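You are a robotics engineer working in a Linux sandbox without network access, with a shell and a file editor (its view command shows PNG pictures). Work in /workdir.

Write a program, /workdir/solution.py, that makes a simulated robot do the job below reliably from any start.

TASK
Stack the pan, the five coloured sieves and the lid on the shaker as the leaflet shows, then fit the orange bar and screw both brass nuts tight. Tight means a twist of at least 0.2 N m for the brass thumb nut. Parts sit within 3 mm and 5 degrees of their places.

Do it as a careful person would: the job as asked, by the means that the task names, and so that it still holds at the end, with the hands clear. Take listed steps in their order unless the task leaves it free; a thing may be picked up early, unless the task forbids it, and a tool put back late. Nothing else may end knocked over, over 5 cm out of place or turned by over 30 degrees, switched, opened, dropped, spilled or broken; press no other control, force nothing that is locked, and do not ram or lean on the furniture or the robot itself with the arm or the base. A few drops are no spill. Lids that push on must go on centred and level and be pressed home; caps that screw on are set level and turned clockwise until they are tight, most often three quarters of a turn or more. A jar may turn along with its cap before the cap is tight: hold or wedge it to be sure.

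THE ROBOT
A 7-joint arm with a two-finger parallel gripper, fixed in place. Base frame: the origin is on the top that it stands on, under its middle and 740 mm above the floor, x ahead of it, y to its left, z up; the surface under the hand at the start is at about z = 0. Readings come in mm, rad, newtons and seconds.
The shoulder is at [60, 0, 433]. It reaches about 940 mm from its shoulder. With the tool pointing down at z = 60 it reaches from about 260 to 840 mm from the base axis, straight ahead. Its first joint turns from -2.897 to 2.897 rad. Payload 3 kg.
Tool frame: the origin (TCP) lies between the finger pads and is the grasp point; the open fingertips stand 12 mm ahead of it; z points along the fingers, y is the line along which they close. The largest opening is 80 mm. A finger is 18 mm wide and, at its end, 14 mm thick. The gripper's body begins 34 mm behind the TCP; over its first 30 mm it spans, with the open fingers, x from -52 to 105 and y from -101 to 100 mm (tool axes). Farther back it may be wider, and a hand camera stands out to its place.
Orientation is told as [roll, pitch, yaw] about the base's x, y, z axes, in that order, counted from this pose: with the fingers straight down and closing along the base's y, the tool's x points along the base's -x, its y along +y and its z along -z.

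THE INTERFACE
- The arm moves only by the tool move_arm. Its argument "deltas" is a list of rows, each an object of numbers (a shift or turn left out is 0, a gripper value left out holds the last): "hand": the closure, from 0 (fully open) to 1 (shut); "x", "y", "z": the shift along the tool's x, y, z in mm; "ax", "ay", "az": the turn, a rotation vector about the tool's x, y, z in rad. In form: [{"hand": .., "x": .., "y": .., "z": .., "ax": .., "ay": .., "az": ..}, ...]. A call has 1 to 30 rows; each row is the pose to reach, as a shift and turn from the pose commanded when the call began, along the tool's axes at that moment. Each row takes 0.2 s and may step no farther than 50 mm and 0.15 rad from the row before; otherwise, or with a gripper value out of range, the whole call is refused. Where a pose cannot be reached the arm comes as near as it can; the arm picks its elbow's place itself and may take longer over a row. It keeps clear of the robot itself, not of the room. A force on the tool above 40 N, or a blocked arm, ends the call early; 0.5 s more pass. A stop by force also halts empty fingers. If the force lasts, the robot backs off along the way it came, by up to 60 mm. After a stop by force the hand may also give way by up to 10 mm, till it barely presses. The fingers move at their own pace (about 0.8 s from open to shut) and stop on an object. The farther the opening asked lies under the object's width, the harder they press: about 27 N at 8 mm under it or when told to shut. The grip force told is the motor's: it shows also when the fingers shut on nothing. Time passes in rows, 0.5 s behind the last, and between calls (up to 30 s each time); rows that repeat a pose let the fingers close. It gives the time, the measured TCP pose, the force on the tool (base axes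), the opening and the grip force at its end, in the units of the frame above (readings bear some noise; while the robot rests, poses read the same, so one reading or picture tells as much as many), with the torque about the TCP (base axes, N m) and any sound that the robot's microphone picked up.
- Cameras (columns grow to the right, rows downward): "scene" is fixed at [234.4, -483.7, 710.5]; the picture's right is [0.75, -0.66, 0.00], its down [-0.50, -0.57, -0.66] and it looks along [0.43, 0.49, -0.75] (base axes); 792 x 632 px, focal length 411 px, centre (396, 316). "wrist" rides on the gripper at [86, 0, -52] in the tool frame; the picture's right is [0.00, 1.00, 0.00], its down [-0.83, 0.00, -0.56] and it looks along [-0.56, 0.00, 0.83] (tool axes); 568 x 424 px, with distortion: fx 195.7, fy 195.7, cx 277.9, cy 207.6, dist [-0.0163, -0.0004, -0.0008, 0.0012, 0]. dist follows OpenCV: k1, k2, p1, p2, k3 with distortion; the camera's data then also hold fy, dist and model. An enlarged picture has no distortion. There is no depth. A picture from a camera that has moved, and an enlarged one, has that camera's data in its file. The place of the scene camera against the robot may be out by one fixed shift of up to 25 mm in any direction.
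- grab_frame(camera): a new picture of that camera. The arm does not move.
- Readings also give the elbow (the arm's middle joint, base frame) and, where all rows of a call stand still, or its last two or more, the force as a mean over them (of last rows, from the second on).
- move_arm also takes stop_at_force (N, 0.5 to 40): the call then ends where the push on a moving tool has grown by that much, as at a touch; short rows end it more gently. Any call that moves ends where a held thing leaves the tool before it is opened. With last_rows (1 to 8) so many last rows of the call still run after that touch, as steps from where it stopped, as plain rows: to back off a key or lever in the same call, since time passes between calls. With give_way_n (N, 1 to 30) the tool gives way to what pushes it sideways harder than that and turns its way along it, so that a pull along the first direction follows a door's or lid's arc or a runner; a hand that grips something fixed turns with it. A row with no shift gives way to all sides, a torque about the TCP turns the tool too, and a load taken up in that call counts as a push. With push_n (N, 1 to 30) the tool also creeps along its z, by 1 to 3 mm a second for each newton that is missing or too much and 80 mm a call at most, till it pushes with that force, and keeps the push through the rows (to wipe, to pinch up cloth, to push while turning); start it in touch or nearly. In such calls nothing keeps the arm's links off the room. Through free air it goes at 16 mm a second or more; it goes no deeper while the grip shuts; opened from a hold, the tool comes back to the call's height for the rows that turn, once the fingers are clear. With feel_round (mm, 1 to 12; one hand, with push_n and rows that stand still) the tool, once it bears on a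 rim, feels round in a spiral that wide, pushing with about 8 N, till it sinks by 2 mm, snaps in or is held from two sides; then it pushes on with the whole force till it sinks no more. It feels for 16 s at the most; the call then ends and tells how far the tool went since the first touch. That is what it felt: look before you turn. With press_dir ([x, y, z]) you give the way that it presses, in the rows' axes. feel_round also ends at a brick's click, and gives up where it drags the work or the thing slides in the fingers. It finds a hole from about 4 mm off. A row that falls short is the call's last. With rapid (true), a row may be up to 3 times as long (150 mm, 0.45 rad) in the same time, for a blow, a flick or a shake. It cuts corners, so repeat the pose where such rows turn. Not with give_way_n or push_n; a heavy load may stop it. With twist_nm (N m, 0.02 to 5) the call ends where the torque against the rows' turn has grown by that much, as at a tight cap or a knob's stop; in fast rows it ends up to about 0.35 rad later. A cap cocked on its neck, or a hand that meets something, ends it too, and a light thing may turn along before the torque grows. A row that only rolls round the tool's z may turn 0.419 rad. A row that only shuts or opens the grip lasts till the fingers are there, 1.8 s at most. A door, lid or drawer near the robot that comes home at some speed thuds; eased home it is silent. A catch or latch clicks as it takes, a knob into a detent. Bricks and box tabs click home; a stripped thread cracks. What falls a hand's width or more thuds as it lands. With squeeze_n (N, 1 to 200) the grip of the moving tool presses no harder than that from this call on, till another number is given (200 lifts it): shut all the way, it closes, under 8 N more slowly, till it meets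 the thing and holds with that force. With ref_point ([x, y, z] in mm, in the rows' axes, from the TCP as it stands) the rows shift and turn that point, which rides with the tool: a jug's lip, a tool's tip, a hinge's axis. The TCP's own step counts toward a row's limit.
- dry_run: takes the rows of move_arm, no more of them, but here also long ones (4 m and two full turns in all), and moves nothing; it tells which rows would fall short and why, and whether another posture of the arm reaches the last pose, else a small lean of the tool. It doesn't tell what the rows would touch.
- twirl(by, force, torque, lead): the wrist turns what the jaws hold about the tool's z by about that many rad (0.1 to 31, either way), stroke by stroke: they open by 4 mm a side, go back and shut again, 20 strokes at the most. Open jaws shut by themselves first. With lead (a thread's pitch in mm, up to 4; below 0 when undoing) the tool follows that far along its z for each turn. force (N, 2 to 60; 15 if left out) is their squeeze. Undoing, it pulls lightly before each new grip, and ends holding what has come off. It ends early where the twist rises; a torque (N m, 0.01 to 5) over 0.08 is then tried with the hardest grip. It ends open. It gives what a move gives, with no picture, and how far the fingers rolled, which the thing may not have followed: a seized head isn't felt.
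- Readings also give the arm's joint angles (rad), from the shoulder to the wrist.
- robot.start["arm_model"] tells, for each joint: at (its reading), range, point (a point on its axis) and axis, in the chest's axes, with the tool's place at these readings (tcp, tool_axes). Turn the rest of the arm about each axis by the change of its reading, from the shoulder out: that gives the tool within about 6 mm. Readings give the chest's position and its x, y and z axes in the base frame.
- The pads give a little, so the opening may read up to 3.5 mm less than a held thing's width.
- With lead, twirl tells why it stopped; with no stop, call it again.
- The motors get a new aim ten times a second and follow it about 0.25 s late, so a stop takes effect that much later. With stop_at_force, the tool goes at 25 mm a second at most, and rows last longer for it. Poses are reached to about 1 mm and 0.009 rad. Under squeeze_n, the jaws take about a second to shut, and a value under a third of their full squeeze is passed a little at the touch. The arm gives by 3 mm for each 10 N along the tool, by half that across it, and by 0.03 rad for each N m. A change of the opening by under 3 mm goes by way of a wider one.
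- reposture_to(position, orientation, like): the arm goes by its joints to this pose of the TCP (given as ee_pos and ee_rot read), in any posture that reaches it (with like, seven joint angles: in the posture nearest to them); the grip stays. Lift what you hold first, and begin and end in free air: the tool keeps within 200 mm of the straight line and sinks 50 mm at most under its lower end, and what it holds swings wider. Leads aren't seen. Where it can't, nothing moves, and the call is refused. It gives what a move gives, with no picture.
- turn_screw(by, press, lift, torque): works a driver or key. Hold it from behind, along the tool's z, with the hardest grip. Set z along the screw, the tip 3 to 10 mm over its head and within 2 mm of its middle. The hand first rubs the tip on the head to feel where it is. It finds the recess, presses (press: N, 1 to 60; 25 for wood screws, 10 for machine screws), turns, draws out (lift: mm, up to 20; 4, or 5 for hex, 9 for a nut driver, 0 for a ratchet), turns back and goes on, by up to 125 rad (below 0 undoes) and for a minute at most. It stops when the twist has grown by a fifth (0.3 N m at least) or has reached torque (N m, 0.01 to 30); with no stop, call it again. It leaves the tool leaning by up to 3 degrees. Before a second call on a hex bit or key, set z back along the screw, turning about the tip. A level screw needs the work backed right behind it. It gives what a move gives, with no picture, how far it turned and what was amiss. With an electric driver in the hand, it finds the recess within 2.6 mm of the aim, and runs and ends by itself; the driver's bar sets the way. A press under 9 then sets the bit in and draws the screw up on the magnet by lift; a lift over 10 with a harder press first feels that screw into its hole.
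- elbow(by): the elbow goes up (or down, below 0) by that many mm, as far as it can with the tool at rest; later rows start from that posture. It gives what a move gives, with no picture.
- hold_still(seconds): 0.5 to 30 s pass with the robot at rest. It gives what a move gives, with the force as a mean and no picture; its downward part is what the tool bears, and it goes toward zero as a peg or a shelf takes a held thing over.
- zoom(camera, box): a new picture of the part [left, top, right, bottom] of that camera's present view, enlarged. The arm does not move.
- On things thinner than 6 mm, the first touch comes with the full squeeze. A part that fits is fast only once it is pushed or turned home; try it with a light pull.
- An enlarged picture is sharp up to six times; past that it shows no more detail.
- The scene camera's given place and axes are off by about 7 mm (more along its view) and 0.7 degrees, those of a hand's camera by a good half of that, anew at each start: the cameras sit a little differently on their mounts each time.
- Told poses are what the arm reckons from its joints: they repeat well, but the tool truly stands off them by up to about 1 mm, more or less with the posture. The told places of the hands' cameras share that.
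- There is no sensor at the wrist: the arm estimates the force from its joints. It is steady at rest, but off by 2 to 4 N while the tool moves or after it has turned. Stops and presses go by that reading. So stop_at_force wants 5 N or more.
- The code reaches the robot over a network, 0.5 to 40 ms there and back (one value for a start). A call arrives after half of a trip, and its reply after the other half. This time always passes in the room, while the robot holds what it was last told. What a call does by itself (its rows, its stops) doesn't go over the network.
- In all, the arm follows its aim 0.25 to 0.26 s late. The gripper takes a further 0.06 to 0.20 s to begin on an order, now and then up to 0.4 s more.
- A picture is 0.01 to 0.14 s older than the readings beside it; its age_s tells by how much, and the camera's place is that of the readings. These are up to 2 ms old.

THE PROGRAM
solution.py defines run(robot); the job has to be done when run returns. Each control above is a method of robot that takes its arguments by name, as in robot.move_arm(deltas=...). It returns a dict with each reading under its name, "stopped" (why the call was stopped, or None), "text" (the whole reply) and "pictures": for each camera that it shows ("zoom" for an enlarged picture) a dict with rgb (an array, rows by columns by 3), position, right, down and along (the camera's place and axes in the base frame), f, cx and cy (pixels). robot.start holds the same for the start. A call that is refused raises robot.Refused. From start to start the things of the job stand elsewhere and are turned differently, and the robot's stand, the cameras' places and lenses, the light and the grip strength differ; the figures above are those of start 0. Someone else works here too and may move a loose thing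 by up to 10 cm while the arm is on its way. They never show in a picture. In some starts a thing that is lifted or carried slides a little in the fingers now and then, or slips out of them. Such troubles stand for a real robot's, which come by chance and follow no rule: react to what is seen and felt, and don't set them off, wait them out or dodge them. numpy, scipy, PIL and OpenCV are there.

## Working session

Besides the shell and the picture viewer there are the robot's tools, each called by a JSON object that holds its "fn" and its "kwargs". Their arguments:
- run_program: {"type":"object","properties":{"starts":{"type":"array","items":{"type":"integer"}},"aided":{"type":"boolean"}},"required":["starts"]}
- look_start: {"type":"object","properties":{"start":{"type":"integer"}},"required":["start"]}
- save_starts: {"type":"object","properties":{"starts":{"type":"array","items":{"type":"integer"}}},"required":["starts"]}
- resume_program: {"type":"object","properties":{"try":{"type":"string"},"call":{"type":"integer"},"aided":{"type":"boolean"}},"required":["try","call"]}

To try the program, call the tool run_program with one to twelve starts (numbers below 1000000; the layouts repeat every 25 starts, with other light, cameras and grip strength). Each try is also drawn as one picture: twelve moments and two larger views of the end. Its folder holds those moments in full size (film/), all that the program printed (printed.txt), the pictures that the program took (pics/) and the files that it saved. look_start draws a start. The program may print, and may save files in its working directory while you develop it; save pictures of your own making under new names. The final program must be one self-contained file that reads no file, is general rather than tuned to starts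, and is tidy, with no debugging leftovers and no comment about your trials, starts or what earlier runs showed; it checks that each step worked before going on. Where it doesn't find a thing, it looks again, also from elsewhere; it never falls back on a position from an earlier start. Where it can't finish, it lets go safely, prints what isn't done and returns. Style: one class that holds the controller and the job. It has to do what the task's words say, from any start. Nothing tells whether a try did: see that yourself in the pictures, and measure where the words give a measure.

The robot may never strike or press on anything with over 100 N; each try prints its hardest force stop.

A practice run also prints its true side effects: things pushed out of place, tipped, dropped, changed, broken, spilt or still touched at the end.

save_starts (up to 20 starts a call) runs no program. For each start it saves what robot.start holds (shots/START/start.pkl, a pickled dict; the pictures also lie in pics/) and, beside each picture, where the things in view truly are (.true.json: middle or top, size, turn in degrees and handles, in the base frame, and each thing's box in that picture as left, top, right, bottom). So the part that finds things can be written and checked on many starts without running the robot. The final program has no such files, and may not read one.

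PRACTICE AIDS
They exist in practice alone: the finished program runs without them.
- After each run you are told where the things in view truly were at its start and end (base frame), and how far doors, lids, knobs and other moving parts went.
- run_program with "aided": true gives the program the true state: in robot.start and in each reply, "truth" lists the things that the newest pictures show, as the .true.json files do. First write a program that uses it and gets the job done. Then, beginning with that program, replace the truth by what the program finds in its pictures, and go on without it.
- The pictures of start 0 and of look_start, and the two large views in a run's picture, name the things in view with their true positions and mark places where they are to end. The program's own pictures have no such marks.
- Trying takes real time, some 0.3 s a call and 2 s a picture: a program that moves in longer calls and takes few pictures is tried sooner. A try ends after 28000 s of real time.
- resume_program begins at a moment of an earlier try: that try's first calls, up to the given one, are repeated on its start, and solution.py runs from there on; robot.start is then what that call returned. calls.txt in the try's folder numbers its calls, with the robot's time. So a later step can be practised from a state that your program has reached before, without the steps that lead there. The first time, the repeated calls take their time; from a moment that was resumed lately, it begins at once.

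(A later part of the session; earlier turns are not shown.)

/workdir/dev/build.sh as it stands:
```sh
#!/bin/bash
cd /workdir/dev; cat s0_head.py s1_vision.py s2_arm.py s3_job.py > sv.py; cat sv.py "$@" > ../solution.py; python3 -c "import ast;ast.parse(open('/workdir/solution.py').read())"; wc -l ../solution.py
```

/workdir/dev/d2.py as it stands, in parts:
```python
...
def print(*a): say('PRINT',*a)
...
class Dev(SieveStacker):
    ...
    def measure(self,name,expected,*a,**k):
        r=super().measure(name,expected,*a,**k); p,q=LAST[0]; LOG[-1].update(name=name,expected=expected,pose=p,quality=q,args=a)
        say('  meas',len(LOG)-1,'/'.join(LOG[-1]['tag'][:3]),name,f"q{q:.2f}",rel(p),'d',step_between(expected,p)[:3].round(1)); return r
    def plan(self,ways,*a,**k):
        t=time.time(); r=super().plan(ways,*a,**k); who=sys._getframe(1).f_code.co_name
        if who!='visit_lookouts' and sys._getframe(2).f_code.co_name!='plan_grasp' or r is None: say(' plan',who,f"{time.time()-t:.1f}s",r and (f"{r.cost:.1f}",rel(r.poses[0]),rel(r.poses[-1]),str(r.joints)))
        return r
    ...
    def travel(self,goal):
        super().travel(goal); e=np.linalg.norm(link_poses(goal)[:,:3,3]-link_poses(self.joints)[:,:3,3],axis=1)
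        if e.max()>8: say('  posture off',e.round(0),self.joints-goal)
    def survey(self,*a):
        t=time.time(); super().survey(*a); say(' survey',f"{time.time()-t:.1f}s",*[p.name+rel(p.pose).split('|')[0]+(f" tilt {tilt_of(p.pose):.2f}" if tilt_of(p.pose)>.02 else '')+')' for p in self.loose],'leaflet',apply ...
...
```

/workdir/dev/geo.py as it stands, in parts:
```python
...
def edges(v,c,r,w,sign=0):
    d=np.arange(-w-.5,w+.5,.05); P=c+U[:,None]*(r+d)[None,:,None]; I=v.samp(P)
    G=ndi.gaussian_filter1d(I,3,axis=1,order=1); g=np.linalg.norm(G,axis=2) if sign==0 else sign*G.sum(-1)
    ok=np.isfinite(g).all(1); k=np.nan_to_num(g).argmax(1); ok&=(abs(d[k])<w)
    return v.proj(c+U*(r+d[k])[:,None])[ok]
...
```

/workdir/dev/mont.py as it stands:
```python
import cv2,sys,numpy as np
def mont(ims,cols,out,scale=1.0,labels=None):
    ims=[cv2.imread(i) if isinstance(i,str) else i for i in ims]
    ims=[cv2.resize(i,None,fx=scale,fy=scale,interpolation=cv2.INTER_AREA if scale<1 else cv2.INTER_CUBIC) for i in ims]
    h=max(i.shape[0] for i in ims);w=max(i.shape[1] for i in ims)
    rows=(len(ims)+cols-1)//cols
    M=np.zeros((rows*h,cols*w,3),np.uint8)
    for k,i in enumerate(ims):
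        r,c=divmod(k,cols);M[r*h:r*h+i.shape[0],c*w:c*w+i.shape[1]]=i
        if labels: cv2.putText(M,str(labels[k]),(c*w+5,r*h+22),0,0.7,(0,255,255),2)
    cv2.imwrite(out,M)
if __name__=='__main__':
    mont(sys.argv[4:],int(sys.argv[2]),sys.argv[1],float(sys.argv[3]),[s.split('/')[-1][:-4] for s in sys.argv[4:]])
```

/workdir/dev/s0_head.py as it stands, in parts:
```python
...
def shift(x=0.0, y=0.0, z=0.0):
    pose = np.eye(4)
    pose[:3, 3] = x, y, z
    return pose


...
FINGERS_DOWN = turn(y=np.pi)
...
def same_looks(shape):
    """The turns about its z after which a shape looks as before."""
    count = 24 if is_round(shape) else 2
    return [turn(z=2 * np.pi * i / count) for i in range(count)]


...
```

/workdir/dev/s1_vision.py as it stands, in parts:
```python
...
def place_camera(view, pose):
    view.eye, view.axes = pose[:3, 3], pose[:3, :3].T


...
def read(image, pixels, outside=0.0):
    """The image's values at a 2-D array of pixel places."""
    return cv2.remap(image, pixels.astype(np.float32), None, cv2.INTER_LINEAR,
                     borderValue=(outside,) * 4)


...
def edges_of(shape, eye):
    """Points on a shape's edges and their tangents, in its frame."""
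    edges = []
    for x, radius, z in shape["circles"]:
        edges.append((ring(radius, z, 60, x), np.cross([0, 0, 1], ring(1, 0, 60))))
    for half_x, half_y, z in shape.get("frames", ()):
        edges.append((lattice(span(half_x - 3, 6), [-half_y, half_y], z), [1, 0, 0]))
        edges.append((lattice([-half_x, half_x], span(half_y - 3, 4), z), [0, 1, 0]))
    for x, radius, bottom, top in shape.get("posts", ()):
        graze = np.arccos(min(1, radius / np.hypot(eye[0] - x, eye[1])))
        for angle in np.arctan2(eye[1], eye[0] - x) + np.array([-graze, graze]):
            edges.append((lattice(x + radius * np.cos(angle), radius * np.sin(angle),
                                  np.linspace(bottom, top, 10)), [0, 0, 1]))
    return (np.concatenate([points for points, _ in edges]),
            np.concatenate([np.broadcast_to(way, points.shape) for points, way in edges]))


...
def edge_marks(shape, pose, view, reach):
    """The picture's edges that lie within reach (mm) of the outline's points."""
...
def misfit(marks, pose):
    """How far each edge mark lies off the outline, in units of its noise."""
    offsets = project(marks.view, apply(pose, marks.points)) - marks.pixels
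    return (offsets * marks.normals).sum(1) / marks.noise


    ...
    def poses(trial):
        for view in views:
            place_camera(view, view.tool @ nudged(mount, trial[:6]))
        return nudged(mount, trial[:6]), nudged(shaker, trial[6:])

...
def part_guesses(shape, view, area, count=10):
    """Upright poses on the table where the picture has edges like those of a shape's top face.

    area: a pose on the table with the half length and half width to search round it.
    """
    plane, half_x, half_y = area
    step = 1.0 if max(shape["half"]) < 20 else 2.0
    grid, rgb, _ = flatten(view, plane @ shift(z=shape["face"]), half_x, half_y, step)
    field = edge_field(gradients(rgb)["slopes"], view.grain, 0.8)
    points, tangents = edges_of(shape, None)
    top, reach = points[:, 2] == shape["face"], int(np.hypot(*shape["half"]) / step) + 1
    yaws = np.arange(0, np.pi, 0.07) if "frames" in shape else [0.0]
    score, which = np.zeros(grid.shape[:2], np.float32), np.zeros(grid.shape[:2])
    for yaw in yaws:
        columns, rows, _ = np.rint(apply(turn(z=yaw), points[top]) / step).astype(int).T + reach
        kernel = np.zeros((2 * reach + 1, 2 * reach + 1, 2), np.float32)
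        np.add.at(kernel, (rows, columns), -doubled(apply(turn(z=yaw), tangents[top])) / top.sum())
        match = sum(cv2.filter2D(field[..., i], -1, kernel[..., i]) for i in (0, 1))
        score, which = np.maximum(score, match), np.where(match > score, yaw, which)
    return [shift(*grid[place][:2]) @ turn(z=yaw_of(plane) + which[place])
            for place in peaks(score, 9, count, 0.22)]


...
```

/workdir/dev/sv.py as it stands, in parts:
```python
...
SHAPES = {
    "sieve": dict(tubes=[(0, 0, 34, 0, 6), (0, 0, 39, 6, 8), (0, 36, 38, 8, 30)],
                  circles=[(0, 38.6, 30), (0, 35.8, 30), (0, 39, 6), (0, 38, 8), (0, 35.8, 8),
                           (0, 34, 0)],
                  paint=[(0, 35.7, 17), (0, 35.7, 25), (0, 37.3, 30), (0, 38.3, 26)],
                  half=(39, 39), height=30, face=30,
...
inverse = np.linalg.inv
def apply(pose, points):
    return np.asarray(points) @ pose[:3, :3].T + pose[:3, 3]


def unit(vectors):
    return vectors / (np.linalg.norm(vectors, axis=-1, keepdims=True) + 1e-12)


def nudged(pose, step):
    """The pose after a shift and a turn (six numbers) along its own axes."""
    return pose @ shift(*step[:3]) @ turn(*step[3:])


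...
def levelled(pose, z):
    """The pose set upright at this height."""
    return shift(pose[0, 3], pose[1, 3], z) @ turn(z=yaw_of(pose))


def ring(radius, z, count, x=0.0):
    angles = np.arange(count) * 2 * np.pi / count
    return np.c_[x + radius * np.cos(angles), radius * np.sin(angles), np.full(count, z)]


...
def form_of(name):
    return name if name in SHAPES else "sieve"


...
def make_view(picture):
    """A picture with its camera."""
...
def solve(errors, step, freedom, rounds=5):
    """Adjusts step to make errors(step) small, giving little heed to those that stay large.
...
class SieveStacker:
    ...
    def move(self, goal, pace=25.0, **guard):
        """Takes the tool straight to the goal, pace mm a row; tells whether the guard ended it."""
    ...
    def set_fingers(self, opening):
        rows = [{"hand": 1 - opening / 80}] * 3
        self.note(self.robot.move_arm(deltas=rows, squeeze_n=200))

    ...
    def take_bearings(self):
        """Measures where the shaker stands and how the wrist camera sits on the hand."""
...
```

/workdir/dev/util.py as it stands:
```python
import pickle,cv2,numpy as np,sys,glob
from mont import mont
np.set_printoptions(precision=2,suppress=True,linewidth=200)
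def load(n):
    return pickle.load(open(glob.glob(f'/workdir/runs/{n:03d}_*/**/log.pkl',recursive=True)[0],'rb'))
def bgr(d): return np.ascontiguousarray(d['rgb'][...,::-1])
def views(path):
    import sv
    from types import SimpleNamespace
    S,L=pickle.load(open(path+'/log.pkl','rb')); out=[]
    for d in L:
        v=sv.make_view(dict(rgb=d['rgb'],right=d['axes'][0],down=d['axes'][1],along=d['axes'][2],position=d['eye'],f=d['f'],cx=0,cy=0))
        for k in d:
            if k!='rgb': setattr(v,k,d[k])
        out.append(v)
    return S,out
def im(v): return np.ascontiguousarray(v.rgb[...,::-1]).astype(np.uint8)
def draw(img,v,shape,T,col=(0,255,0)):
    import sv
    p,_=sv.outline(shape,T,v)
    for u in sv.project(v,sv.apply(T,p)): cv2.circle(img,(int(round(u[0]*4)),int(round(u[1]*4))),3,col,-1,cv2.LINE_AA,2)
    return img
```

{"fn": "run_program", "kwargs": {"starts": [1]}}

```text
start 1: the program ran to its end; ended at 367 s after 258 calls; force stops 0; side effects: none; picture: runs/016_start1/film.png
truly, at the start (base frame, mm): sieve pan middle [745.0, 299.0, 15.0], turned 146.0 degrees; blue sieve middle [270.0, 64.0, 15.0], turned -22.0 degrees; green sieve middle [601.0, 167.0, 15.0], turned 74.0 degrees; yellow sieve middle [465.0, 68.0, 15.0], turned -18.0 degrees; red sieve middle [284.0, 285.0, 15.0], turned -4.0 degrees; black sieve middle [148.0, 306.0, 15.0], turned 172.0 degrees; sieve lid middle [618.0, 329.0, 14.0], turned 59.0 degrees; clamp bar middle [453.0, 366.0, 6.0], turned -15.0 degrees; brass thumb nut middle [742.0, 96.0, 7.0], turned 76.0 degrees; brass thumb nut middle [613.0, 78.0, 7.0], turned -135.0 degrees; sieve leaflet middle [464.0, 540.0, 133.0], turned -4.0 degrees
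truly, at the end (base frame, mm): sieve pan middle [462.0, 202.0, 54.0], turned -139.0 degrees; blue sieve middle [270.0, 64.0, 15.0], turned -22.0 degrees; green sieve middle [601.0, 167.0, 15.0], turned 74.0 degrees; yellow sieve middle [465.0, 68.0, 15.0], turned -18.0 degrees; red sieve middle [284.0, 285.0, 15.0], turned -4.0 degrees; black sieve middle [148.0, 306.0, 15.0], turned 172.0 degrees; sieve lid middle [618.0, 329.0, 14.0], turned 59.0 degrees; clamp bar middle [453.0, 366.0, 6.0], turned -15.0 degrees; brass thumb nut middle [742.0, 96.0, 7.0], turned 76.0 degrees; brass thumb nut middle [613.0, 78.0, 7.0], turned -135.0 degrees; sieve leaflet middle [464.0, 540.0, 133.0], turned -4.0 degrees
```

```bash
cd /workdir/runs; cut -c1-260 016*/out.txt
```

```text
  21.0 FIT pan
  25.0  survey 12.2s bar(-7.1,161.1,0.0) nut(280.7,-108.8,0.0) blue(-190.1,-139.2,0.0) yellow(4.3,-136.3,0.0) lid(157.1,124.5,0.0) nut(151.8,-126.2,0.0) pan(283.1,94.7,0.0) green(140.2,-37.4,0.0) red(-175.6,80.6,0.0) black(-311.6,101.9,0.0) leaflet [ -2. 307. 
  25.0  plan plan_grasp 0.1s ('12.1', '(247.3,85.1,77.0|z -0.000,0.000,-1.0|x -75)', '(247.3,85.1,27.0|z -0.000,0.000,-1.0|x -75)', '[ 0.42  1.03  0.    1.42 -0.    0.69 -1.41]')
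  38.0   meas 11 pick_up pan q0.72 (284.9,94.4,-2.2|z -0.001,-0.011,1.0|x -0) d [ 1.8 -0.3 -2.2]
  44.0   meas 12 measure_held/pick_up pan q0.80 (285.7,96.4,46.3|z 0.001,-0.015,1.0|x 0) d [ 1.5  2.1 -3.6]
  44.0  plan plan_delivery 0.4s ('9.7', '(1.3,-163.6,96.6|z 0.015,-0.010,-1.0|x -0)', '(1.3,-38.6,66.6|z 0.015,-0.010,-1.0|x -0)', '[-0.13  0.46  0.1   2.6  -0.68  0.09 -2.51]')
  44.0   route 0.4s (125.0,-240.0,110.0|z -0.000,0.000,-1.0|x -40)
  48.8   meas 13 measure_held pan q0.74 (-1.1,-123.9,65.5|z 0.004,0.001,1.0|x 75) d [ 0.6  0.8 -0.7]
  50.4   meas 14 measure_held/lower_onto pan q0.73 (-0.0,0.6,65.0|z -0.000,0.001,1.0|x 75) d [-0.3 -0.4  0.3]
  53.4   meas 15 measure_held/lower_onto pan q0.73 (-1.2,0.3,45.8|z 0.003,0.001,1.0|x 75) d [ 0.4  0.7 -0.4]
  56.4   meas 16 measure_held/lower_onto pan q0.73 (-0.2,0.0,46.1|z 0.003,0.004,1.0|x 75) d [-0.1 -0.2  0.1]
  58.6   meas 17 measure_held/lower_onto pan q0.73 (0.5,-0.6,37.0|z -0.003,-0.001,1.0|x 75) d [ 0.  0. -0.]
  61.2   meas 18  pan q0.75 (2.7,-3.7,37.4|z -0.053,0.079,1.0|x 75) d [-2.9 -3.6  1.4]
  61.2 PRINT the pan doesn't sit in its place
  63.6 FIT pan
  63.6   route 0.3s (1.0,-40.4,220.0|z 0.021,-0.007,-1.0|x -0)
  96.8  survey 50.7s bar(-7.0,161.3,0.0) nut(280.8,-109.0,0.0) blue(-190.2,-139.4,0.0) yellow(4.3,-136.8,0.0) lid(157.1,124.3,0.0) nut(151.9,-126.7,0.0) green(140.1,-37.8,0.0) red(-175.6,80.7,0.0) black(-311.6,101.3,0.0) leaflet [ -2. 307. 132.] clutter 950
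  96.8 PRINT the pan is nowhere to be seen
 105.7 FIT pan
 138.2  survey 54.5s bar(-6.8,161.5,0.0) nut(280.9,-108.7,0.0) blue(-189.9,-139.1,0.0) yellow(4.5,-136.6,0.0) lid(157.3,124.6,0.0) nut(152.1,-126.6,0.0) green(140.2,-37.6,0.0) black(-311.4,102.2,0.0) red(-175.5,80.9,0.0) leaflet [ -2. 307. 132.] clutter 954
 138.2 PRINT the pan is nowhere to be seen
 146.4 FIT pan
 177.6  survey 52.2s bar(-6.9,161.6,0.0) nut(281.0,-108.6,0.0) blue(-190.1,-139.0,0.0) lid(157.2,124.7,0.0) yellow(4.4,-136.5,0.0) nut(151.9,-126.4,0.0) green(140.3,-37.4,0.0) red(-175.6,80.9,0.0) black(-311.5,102.3,0.0) leaflet [ -2. 307. 132.] clutter 951
 177.6 PRINT the pan is nowhere to be seen
 186.7 FIT pan
 222.9  survey 57.9s bar(-6.8,161.1,0.0) nut(280.8,-109.0,0.0) blue(-190.1,-139.5,0.0) yellow(4.4,-136.8,0.0) lid(157.2,124.0,0.0) nut(152.0,-126.6,0.0) green(140.2,-37.9,0.0) red(-175.5,80.8,0.0) black(-311.4,102.1,0.0) leaflet [ -2. 307. 132.] clutter 949
 222.9 PRINT the pan is nowhere to be seen
 232.2 FIT pan
 268.5  survey 57.0s bar(-7.3,161.5,0.0) nut(280.5,-108.9,0.0) blue(-190.3,-139.3,0.0) yellow(4.0,-136.8,0.0) lid(156.9,124.6,0.0) nut(151.5,-126.8,0.0) green(139.8,-37.6,0.0) red(-175.7,80.8,0.0) black(-311.7,101.9,0.0) leaflet [ -2. 307. 132.] clutter 950
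 268.5 PRINT the pan is nowhere to be seen
 278.0 FIT pan
 313.9  survey 53.2s bar(-7.0,161.5,0.0) nut(280.9,-108.7,0.0) blue(-190.2,-139.2,0.0) yellow(4.4,-136.6,0.0) nut(152.0,-126.6,0.0) lid(157.3,124.6,0.0) green(140.2,-37.4,0.0) red(-175.5,80.8,0.0) black(-311.7,102.1,0.0) leaflet [ -2. 307. 132.] clutter 950
 313.9 PRINT the pan is nowhere to be seen
 322.9 FIT pan
 358.4  survey 51.9s bar(-7.0,161.4,0.0) nut(281.0,-108.8,0.0) blue(-190.0,-139.3,0.0) yellow(4.4,-136.6,0.0) lid(157.3,124.7,0.0) nut(152.1,-126.5,0.0) green(140.2,-37.5,0.0) red(-175.6,80.8,0.0) black(-311.6,101.9,0.0) leaflet [ -2. 307. 132.] clutter 944
 358.4 PRINT the pan is nowhere to be seen
 367.3 PRINT not done: pan
 367.3 END real 476 shaker [460.9  204.55] 0.2
```

```bash
cd /workdir/dev; cat > show.py <<'E'
# show.py run scale cols idx...
from sv import *
from util import *
p=glob.glob('../runs/'+sys.argv[1])[0]; S,L=pickle.load(open(p+'/log.pkl','rb')); ims=[];lab=[]
for a in sys.argv[4:]:
    d=L[int(a.strip('r'))]; v=mkview(d); img=im(v)
    if 'pose' in d and 'r' not in a: draw(img,v,SHAPES[form_of(d['name'])],d['pose'])
    ims.append(img); lab.append(a+' '+d.get('name',''))
mont(ims,int(sys.argv[3]),'a.png',float(sys.argv[2]),lab)
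E
cat >> util.py <<'E'
def mkview(d):
    import sv
    v=sv.make_view(dict(rgb=d['rgb'],right=d['axes'][0],down=d['axes'][1],along=d['axes'][2],position=d['eye'],f=d['f'],cx=0,cy=0))
    for k in d:
        if k not in('rgb','grain'): setattr(v,k,d[k])
    return v
def log(pat): return pickle.load(open(glob.glob('/workdir/runs/'+pat)[0]+'/log.pkl','rb'))
E
python3 show.py '016*' 1 3 11r 12r 17r 11 12 18
```

```text
(no output)
```

View /workdir/dev/a.png

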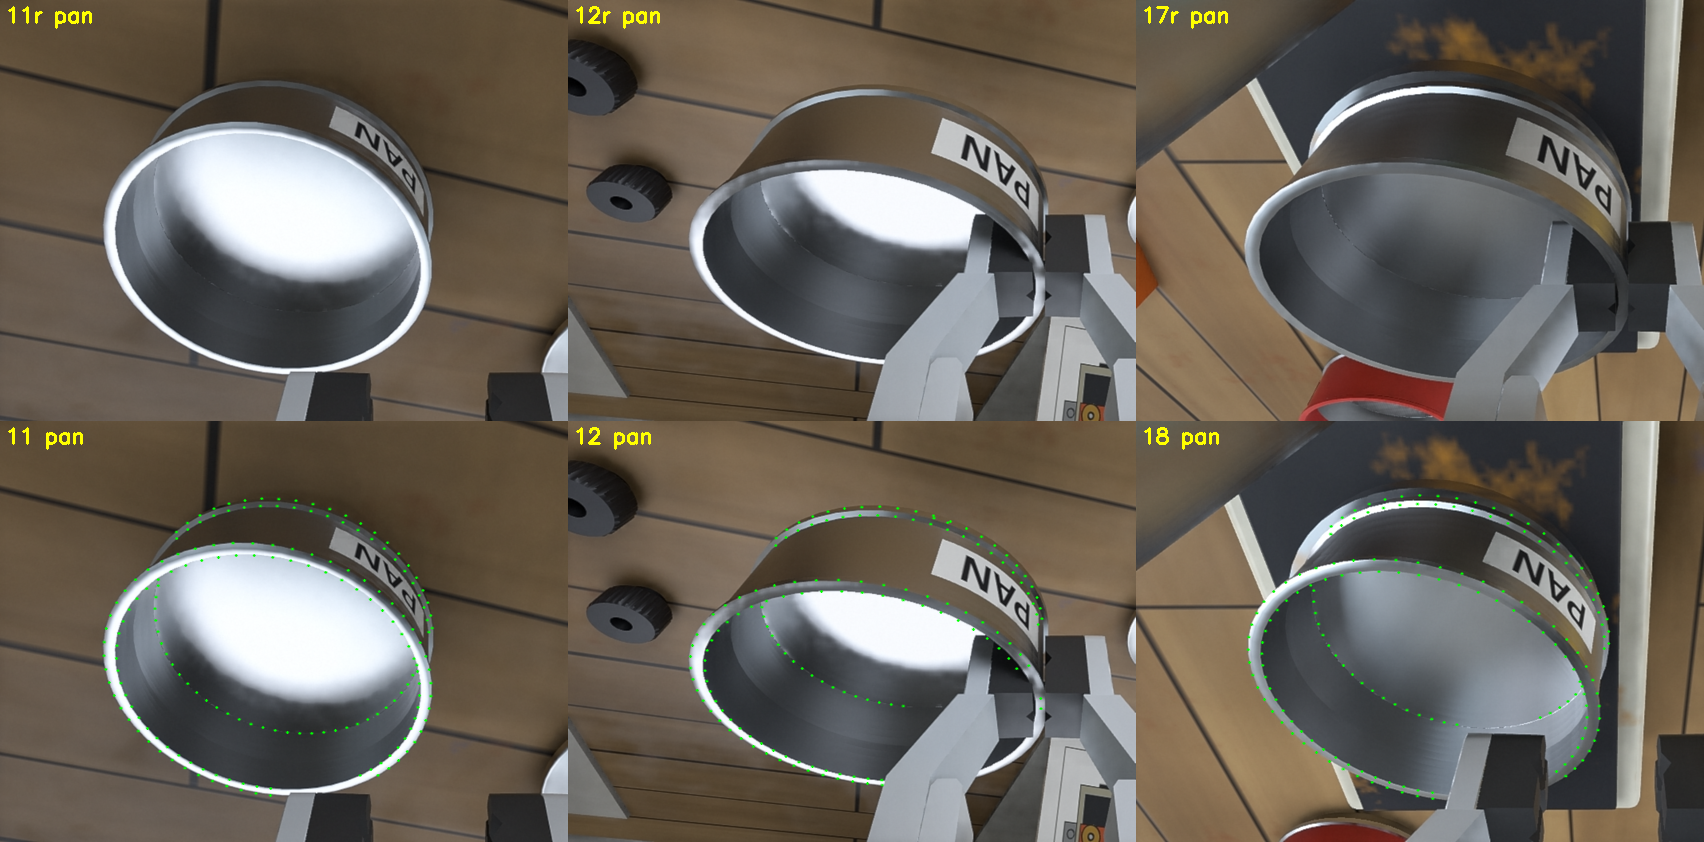

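```bash
cd /workdir/dev; cat > d3.py <<'E'
def work(s):
    s.take_bearings(); s.survey(['pan'])
    for part in list(s.loose):
        if part.name in('green','blue','red'): continue
        x,y,tips=part.shape['grips'][0]; s.set_fingers(part.shape['gape'])
        n=0
        for k,spin in enumerate(same_looks(part.shape)[::6] if part.name!='bar' else same_looks(part.shape)):
            W=part.pose@spin@shift(x,y*(-1)**k,tips+12)@FINGERS_DOWN
            way=s.plan([(0,[shift(z=50)@W,W])],part.shape['gape'],part)
            if not way: continue
            s.travel(way.joints); s.measure(part.name,part.pose,4,1.5,.01); s.move(shift(z=3)@W,stop_at_force=8); s.measure(part.name,part.pose,4,1.5,.01); s.move(way.poses[0])
Dev.work=work
E
./build.sh d2.py d3.py
```

```text
1273 ../solution.py
```

{"fn": "run_program", "kwargs": {"starts": [26]}}

```text
start 26: the program ran to its end; ended at 227 s after 141 calls; force stops 0; side effects: none; picture: runs/017_start26/film.png
truly, at the start (base frame, mm): sieve pan middle [745.0, 299.0, 15.0], turned 146.0 degrees; blue sieve middle [270.0, 64.0, 15.0], turned -22.0 degrees; green sieve middle [601.0, 167.0, 15.0], turned 74.0 degrees; yellow sieve middle [465.0, 68.0, 15.0], turned -18.0 degrees; red sieve middle [284.0, 285.0, 15.0], turned -4.0 degrees; black sieve middle [148.0, 306.0, 15.0], turned 172.0 degrees; sieve lid middle [618.0, 329.0, 14.0], turned 59.0 degrees; clamp bar middle [453.0, 366.0, 6.0], turned -15.0 degrees; brass thumb nut middle [742.0, 96.0, 7.0], turned 76.0 degrees; brass thumb nut middle [613.0, 78.0, 7.0], turned -135.0 degrees
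truly, at the end (base frame, mm): sieve pan middle [745.0, 299.0, 15.0], turned 146.0 degrees; blue sieve middle [270.0, 64.0, 15.0], turned -22.0 degrees; green sieve middle [601.0, 167.0, 15.0], turned 74.0 degrees; yellow sieve middle [540.0, 42.0, 15.0], turned -16.0 degrees; red sieve middle [284.0, 285.0, 15.0], turned -4.0 degrees; black sieve middle [148.0, 306.0, 15.0], turned 172.0 degrees; sieve lid middle [618.0, 329.0, 14.0], turned 59.0 degrees; clamp bar middle [453.0, 366.0, 6.0], turned -15.0 degrees; brass thumb nut middle [742.0, 96.0, 7.0], turned 76.0 degrees; brass thumb nut middle [613.0, 78.0, 7.0], turned -135.0 degrees; yellow t-shirt middle [-20.0, 361.0, 35.0], its own corners (two of the hem, then the upper outer ends) [[-15.0, 442.0, 2.0], [3.0, 366.0, 1.0], [-118.0, 345.0, 1.0], [53.0, 422.0, 3.0]], the middle of its top edge [-73.0, 269.0, 2.0], 17% lying open; sieve leaflet middle [464.0, 540.0, 133.0], turned -4.0 degrees
```

```bash
cd /workdir/runs; grep -v ' plan \|route' 017*/out.txt | cut -c1-110
```

```text
  25.1  survey 12.0s bar(-6.9,161.3,0.0) nut(281.4,-109.1,0.0) blue(-189.6,-139.7,0.0) yellow(4.9,-136.9,0.0) 
  39.0   meas 11  nut q0.83 (282.2,-108.7,-2.1|z 0.003,0.001,1.0|x -0) d [ 0.8  0.3 -2.1]
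  41.5   meas 12  nut q0.81 (282.0,-108.8,-2.0|z 0.002,0.001,1.0|x -0) d [ 0.7  0.3 -2. ]
  45.7   meas 13  nut q0.88 (282.1,-109.0,-2.1|z -0.000,0.001,1.0|x 0) d [ 0.8  0.1 -2.1]
  48.3   meas 14  nut q0.83 (282.1,-109.0,-1.9|z -0.001,0.000,1.0|x 0) d [ 0.7  0.1 -1.9]
  52.6   meas 15  nut q0.82 (282.1,-109.0,-1.9|z -0.002,0.000,1.0|x 0) d [ 0.7  0.1 -1.9]
  55.2   meas 16  nut q0.77 (282.3,-109.0,-1.8|z -0.002,0.001,1.0|x 0) d [ 1.   0.1 -1.8]
  63.7   meas 17  nut q0.87 (282.2,-108.9,-2.2|z 0.002,-0.000,1.0|x 0) d [ 0.9  0.2 -2.2]
  66.3   meas 18  nut q0.82 (282.4,-108.8,-1.8|z 0.001,-0.000,1.0|x 0) d [ 1.   0.3 -1.8]
  73.1   meas 19  yellow q0.13 (8.2,-133.2,1.4|z -0.008,0.006,1.0|x 0) d [3.4 3.7 1.4]
  75.8   meas 20  yellow q0.12 (10.5,-137.9,0.1|z 0.002,-0.001,1.0|x 0) d [ 5.6 -1.   0.1]
  81.6   meas 21  yellow q0.15 (9.2,-140.7,2.5|z 0.004,-0.011,1.0|x 0) d [ 4.3 -3.8  2.5]
  84.2   NOTE move (42.5,-137.0,42.1|z 0.004,-0.001,-1.0|x -90) [0.3, 0.0, 1.0] 21.6 stopped in row 2: the for
  84.2   meas 22  yellow q0.12 (6.5,-140.8,-1.2|z 0.000,-0.002,1.0|x 0) d [ 1.6 -3.9 -1.2]
  88.5   posture off [0. 0. 6. 8. 9. 9. 1.] [-0.04  0.    0.01 -0.   -0.13 -0.    0.1 ]
  88.5   meas 23  yellow q0.10 (7.0,-136.5,1.7|z 0.007,0.004,1.0|x -0) d [2.2 0.4 1.7]
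  91.1   meas 24  yellow q0.09 (7.7,-139.8,-2.2|z -0.006,0.002,1.0|x 0) d [ 2.8 -2.9 -2.2]
  99.7   meas 25  yellow q0.11 (8.1,-140.7,-0.7|z 0.002,-0.005,1.0|x 0) d [ 3.2 -3.9 -0.7]
 102.3   meas 26  yellow q0.16 (9.3,-138.5,-0.4|z 0.008,-0.001,1.0|x 0) d [ 4.4 -1.6 -0.4]
 108.6   meas 27  nut q0.85 (153.2,-126.7,-2.0|z 0.002,0.002,1.0|x -0) d [ 0.7 -0.1 -2. ]
 111.3   meas 28  nut q0.77 (153.1,-126.7,-1.9|z 0.002,0.001,1.0|x -0) d [ 0.6 -0.1 -1.9]
 115.6   meas 29  nut q0.87 (153.3,-126.7,-2.2|z -0.001,0.001,1.0|x 0) d [ 0.8 -0.1 -2.2]
 118.2   meas 30  nut q0.81 (152.9,-126.8,-1.9|z 0.000,0.001,1.0|x -0) d [ 0.4 -0.2 -1.9]
 122.5   meas 31  nut q0.83 (153.1,-127.0,-2.3|z -0.001,-0.001,1.0|x -0) d [ 0.6 -0.4 -2.3]
 125.1   meas 32  nut q0.82 (153.1,-127.0,-2.1|z -0.001,-0.001,1.0|x -0) d [ 0.6 -0.4 -2.1]
 133.3   meas 33  nut q0.89 (153.2,-127.1,-1.9|z 0.001,0.000,1.0|x -0) d [ 0.8 -0.5 -1.9]
 135.9   meas 34  nut q0.87 (153.3,-127.0,-1.9|z 0.002,0.001,1.0|x -0) d [ 0.8 -0.4 -1.9]
 142.0   meas 35  lid q0.91 (157.6,124.7,-1.9|z -0.005,0.005,1.0|x 0) d [ 0.  -0.1 -1.9]
 144.6   meas 36  lid q0.74 (157.5,124.6,-2.1|z -0.010,0.004,1.0|x 0) d [-0.1 -0.2 -2.1]
 149.1   meas 37  lid q0.80 (157.6,124.8,-2.4|z 0.001,-0.005,1.0|x 0) d [ 0.  -0.  -2.4]
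 151.7   meas 38  lid q0.67 (157.5,124.6,-2.3|z 0.005,0.014,1.0|x -0) d [-0.1 -0.2 -2.3]
 155.9   posture off [ 0.  0. 11.  9.  3.  3.  0.] [-0.04 -0.01  0.04  0.   -0.07 -0.01  0.04]
 155.9   meas 39  lid q0.84 (158.1,124.4,-1.9|z 0.005,0.000,1.0|x -0) d [ 0.5 -0.4 -1.9]
 158.6   meas 40  lid q0.89 (158.0,124.4,-2.3|z 0.006,0.001,1.0|x -0) d [ 0.4 -0.3 -2.3]
 166.8   meas 41  lid q0.87 (158.2,124.9,-2.0|z -0.002,0.009,1.0|x 0) d [ 0.6  0.1 -2. ]
 169.5   meas 42  lid q0.70 (158.1,125.1,-2.0|z -0.003,0.012,1.0|x 0) d [ 0.5  0.3 -2. ]
 175.0   meas 43  pan q0.74 (284.6,94.8,-1.7|z -0.011,0.000,1.0|x 0) d [ 0.8 -0.1 -1.7]
 177.7   meas 44  pan q0.73 (284.3,94.9,-1.8|z -0.006,0.002,1.0|x 0) d [ 0.5 -0.  -1.8]
 184.2   meas 45  pan q0.73 (284.7,94.8,-1.8|z 0.014,0.002,1.0|x -0) d [ 1.  -0.2 -1.8]
 186.8   meas 46  pan q0.66 (285.4,94.4,-1.9|z 0.005,-0.001,1.0|x 0) d [ 1.7 -0.6 -1.9]
 195.4   meas 47  pan q0.73 (284.7,94.8,-1.7|z -0.001,0.013,1.0|x 0) d [ 1.  -0.1 -1.7]
 198.1   meas 48  pan q0.71 (284.8,95.4,-1.8|z 0.001,0.007,1.0|x -0) d [ 1.1  0.4 -1.8]
 204.9   meas 49  black q0.72 (-311.8,101.2,-1.8|z -0.013,0.002,1.0|x 0) d [-0.5 -0.8 -1.8]
 207.5   meas 50  black q0.71 (-312.8,101.8,-1.6|z -0.006,0.002,1.0|x 0) d [-1.5 -0.2 -1.6]
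 213.0   meas 51  black q0.83 (-312.0,101.1,-1.4|z 0.001,-0.010,1.0|x 0) d [-0.7 -0.9 -1.4]
 215.7   meas 52  black q0.69 (-311.8,100.8,-2.0|z 0.001,-0.007,1.0|x 0) d [-0.5 -1.1 -2. ]
 222.8   posture off [ 0.  0.  5.  2. 12. 12.  1.] [ 0.03  0.   -0.07 -0.   -0.16 -0.    0.13]
 222.8   meas 53  black q0.70 (-311.7,101.3,-1.6|z -0.005,0.012,1.0|x 0) d [-0.4 -0.7 -1.6]
 225.5   meas 54  black q0.66 (-312.1,102.7,-1.6|z 0.001,0.000,1.0|x -0) d [-0.8  0.7 -1.6]
 226.7 END real 204 shaker [459.9  204.47] -0.0
```

```bash
cd /workdir/dev; python3 show.py '017*' .75 4 11r 12r 35r 36r 49r 50r 43r 44r 1r 3r 14 38
```

```text
(no output)
```

View /workdir/dev/a.png

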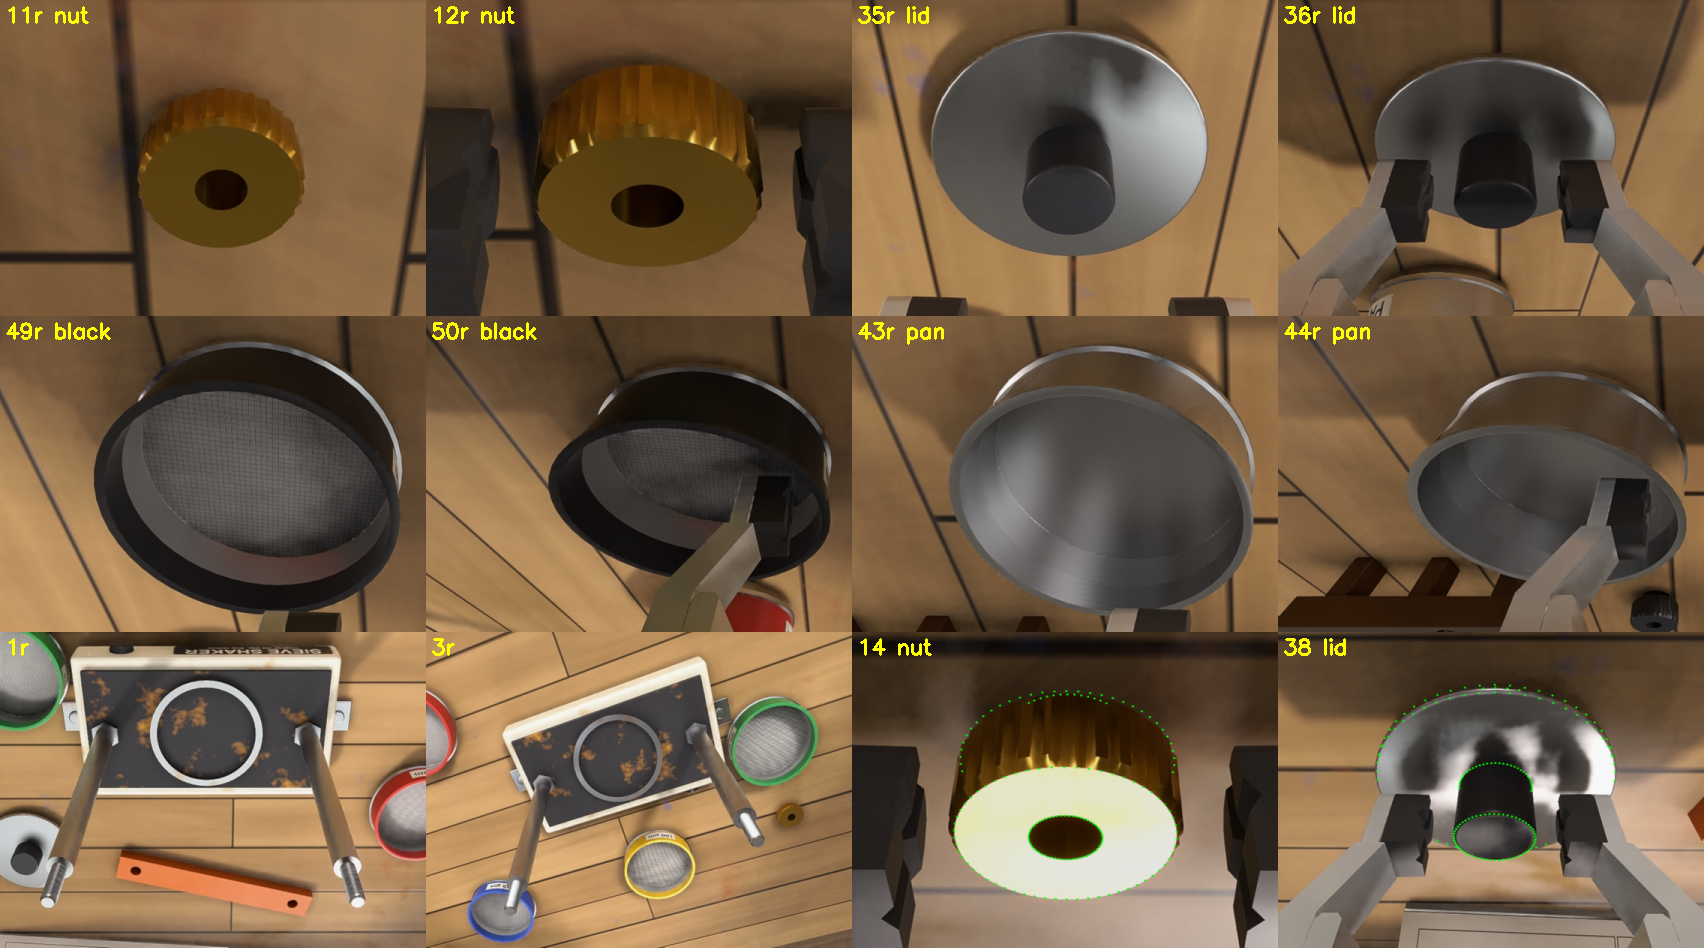

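```bash
cd /workdir/dev; python3 - <<'E'
s=open('s1_vision.py').read()
s=s.replace('''    edges = []
    for x, radius, z in shape["circles"]:
        edges.append((ring(radius, z, 60, x), np.cross([0, 0, 1], ring(1, 0, 60))))
''','''    edges, around = [], np.cross([0, 0, 1], ring(1, 0, 60))
    for x, radius, z in shape["circles"]:
        edges.append((ring(radius, z, 60, x), around))
    for radius, z, thickness in shape.get("beads", ()):
        core = ring(radius, z, 60)
        sideways = thickness * unit(np.cross(around, core - eye))
        edges += [(core + sideways, around), (core - sideways, around)]
''')
s=s.replace('''    points, tangents = edges_of(shape, None)
    top, reach = points[:, 2] == shape["face"], int(np.hypot(*shape["half"]) / step) + 1
''','''    points, tangents = edges_of(shape, np.array([0, 0, 1000]))
    top, reach = abs(points[:, 2] - shape["face"]) < 2, int(np.hypot(*shape["half"]) / step) + 1
''')
open('s1_vision.py','w').write(s)
E
./build.sh; cat > ba.py <<'E'
from sv import *
import sv
from util import *
from scipy.optimize import least_squares
def bundle(items,build,p0,ps,mount,ms,iters=3,reach=(1.5,1,.7),zfree=.3,quiet=False):
    """items: [(pose,[views])]"""
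    p0=np.array(p0,float); n=len(p0); x=np.zeros(n+6+6*len(items)); sc=np.r_[ps,ms,np.tile([5,5,zfree,.002,.002,.02],len(items))]
    def un(x):
        m=nudged(mount,x[n:n+6])
        for _,V in items:
            for v in V: place_camera(v,v.tool@m)
        return build(p0+x[:n]),[nudged(T,x[n+6+6*i:n+12+6*i]) for i,(T,_) in enumerate(items)],m
    for r in reach:
        sh,Ts,m=un(x); M=[]
        for i,(_,V) in enumerate(items):
            for v in V:
                mk=edge_marks(sh,Ts[i],v,r); eye=apply(inverse(Ts[i]),v.eye); P=edges_of(sh,eye)[0]; M.append((i,mk,cdist(mk.points,P).argmin(1),eye))
        def f(y):
            sh,Ts,m=un(y*sc); o=[]
            for i,mk,idx,eye in M: mk.points=edges_of(sh,eye)[0][idx]; o.append(misfit(mk,Ts[i]))
            e=np.concatenate(o); return np.r_[np.sign(e)*np.sqrt(np.log1p(e*e)),8*y]
        x=least_squares(f,x/sc,max_nfev=8).x*sc
    sh,Ts,m=un(x)
    idx=np.concatenate([a[2] for a in M]); e=np.concatenate([misfit(a[1],Ts[a[0]]) for a in M])
    print('p',p0+x[:n],'mount',x[n:n+6]*[1,1,1,1e3,1e3,1e3],'z',np.array([T[2,3] for T in Ts]),'inl',np.bincount(idx[abs(e)<2]//60),'rms',np.median(abs(e)).round(2))
    return p0+x[:n],Ts,m
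if __name__=='__main__':
    S,L=log('017*'); V=[mkview(d) for d in L]; m=shift(z=-2)@L[11]['mount']
    P=lambda i:levelled(L[i]['pose'],0); free=[2,2,2,.005,.005,.005]; fix=[1e-4]*3+[1e-7]*3
    nut=lambda p:dict(SHAPES['nut'],circles=[(0,p[0],14),(0,p[1],14)])
    p,Ts,m=bundle([(P(11),V[11:19]),(P(27),V[27:35])],nut,[4.15,12.5],[2,2],m,free,zfree=.01)
    print('mount vs told',(m-L[0]['mount'])[:3,3],'vs cal',(m-L[11]['mount'])[:3,3])
    nut2=lambda p:dict(SHAPES['nut'],circles=[(0,p[0],14),(0,p[1],14),(0,p[2],p[3])])
    bundle([(P(11),V[11:19]),(P(27),V[27:35])],nut2,[*p,13,4.5],[2]*4,m,fix)
    shk=lambda p:dict(SHAPES['shaker'],frames=[(p[0],p[1],p[2])],circles=[(0,p[3],p[5]),(0,p[4],p[5])],posts=[(x,r,lo,hi) for x in(-74,74) for r,lo,hi in((p[6],120,200),(p[7],220,234))])
    bundle([(S,V[1:5])],shk,[87,45,37.5,41,36,44,7,3.9],[20]*8,m,fix,zfree=.01)
    sie=lambda p:dict(tubes=[(0,0,34,0,1),(0,36,38.7,6,8),(0,36.2,38,1,29)],beads=[p[:3]],circles=[(0,*p[3:5]),(0,*p[5:7]),(0,*p[7:9]),(0,*p[9:11])])
    for i in(43,49): bundle([(P(i),V[i:i+6])],sie,[37.2,29,1.3,39,6,38,8,36,16,33.5,1.5],[10]*11,m,fix,reach=(2,1.5,1,.7))
    lid=lambda p:dict(tubes=[(0,0,38,6,8.8),(0,0,11.7,9,26.5)],beads=[p[:3],p[3:6]],circles=[(0,*p[6:8])])
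    bundle([(P(35),V[35:43])],lid,[37.8,7.6,1.3,11,26,1,12,9],[10]*8,m,fix)
E
time python3 ba.py
```

```text
1214 ../solution.py
p [ 4.14 12.45] mount [-0.22  0.08  0.26  0.25  0.87  0.68] z [-0.  0.] inl [960 872] rms 0.37
mount vs told [ 1.91  1.86 -1.31] vs cal [-0.22 -0.22 -1.84]
p [ 4.14 12.45 13.09  4.69] mount [ 0. -0. -0.  0.  0. -0.] z [-0.02  0.02] inl [960 880 392] rms 0.4
p [87.  45.  37.5 41.  36.  44.   7.   3.9] mount [0. 0. 0. 0. 0. 0.] z [0.] inl [235 233 183 141 121  12] rms 0.85
p [37.51 29.55  1.09 39.21  7.93 37.84  8.24 36.07 16.23 33.75  0.31] mount [ 0.  0.  0.  0.  0. -0.] z [0.] inl [157  95   5  10 203 238] rms 0.72
p [37.61 29.61  1.03 39.17  7.86 37.86  8.32 36.31 20.08 33.69  1.2 ] mount [-0. -0. -0.  0. -0.  0.] z [0.01] inl [152 131 162  62 181 241] rms 0.78
p [38.63  8.65  0.25 11.41 26.39  0.32 11.88  8.83] mount [-0. -0. -0.  0. -0.  0.] z [0.] inl [188 231 316 190 408] rms 0.81
real	0m10.825s
user	0m17.972s
sys	0m0.796s
```

```bash
cd /workdir/dev; python3 - <<'E'
s=open('ba.py').read()
s=s.replace("sh,Ts,m=un(y*sc); o=[]","sh,Ts,m=un(y); o=[]").replace("e=np.concatenate(o); return np.r_[np.sign(e)*np.sqrt(np.log1p(e*e)),8*y]","return np.concatenate(o)").replace("x=least_squares(f,x/sc,max_nfev=8).x*sc","x=solve(f,x,sc,6)")
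s=s.replace("[37.2,29,1.3,39,6,38,8,36,16,33.5,1.5],[10]*11,m,fix,reach=(2,1.5,1,.7))","[37.4,29.4,1.3,39,7.8,38,8.3,36,16 if i==49 else 20,33.5,1],[10]*11,m,fix,reach=(1,1,.7))")
open('ba.py','w').write(s)
E
python3 ba.py; cat > tmp.py <<'E'
from sv import *
from util import *
S,L=log('017*'); S,M=log('016*')
ims=[]
for d,box in((L[49],(100,60,330,260)),(L[51],(100,60,330,260)),(L[45],(100,60,330,260)),(M[12],(100,70,330,270)),(M[11],(250,190,480,390)),(L[47],(250,190,480,390))):
    ims.append(d['rgb'][box[1]:box[3],box[0]:box[2],::-1].copy())
mont(ims,3,'a.png',2)
E
python3 tmp.py
```

```text
p [ 4.13 12.44] mount [-0.28  0.18  0.32  0.92  1.33  0.53] z [-0.  0.] inl [960 873] rms 0.37
mount vs told [ 1.79  1.8  -1.31] vs cal [-0.33 -0.28 -1.84]
p [ 4.13 12.44 13.1   4.72] mount [ 0. -0. -0.  0.  0. -0.] z [-0.03  0.02] inl [960 875 398] rms 0.42
p [87.   45.9  36.98 40.88 35.85 43.23  6.89  3.97] mount [-0. -0. -0.  0. -0. -0.] z [-0.] inl [234 235 230 173 196  13] rms 0.55
p [37.49 29.56  1.08 39.18  7.94 37.83  8.27 36.21 19.97 33.76  0.28] mount [ 0. -0. -0.  0.  0.  0.] z [-0.] inl [157  89  96  11 207 241] rms 0.63
p [37.56 29.59  1.05 39.15  7.9  37.93  8.38 36.37 14.6  33.3   1.12] mount [-0. -0. -0.  0. -0.  0.] z [-0.] inl [152  21   4  61 188 241] rms 0.83
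p [38.58  8.61  0.26 11.54 26.62  0.14 11.88  8.84] mount [-0. -0. -0.  0. -0.  0.] z [0.] inl [189 202 324 324 376] rms 0.93
```

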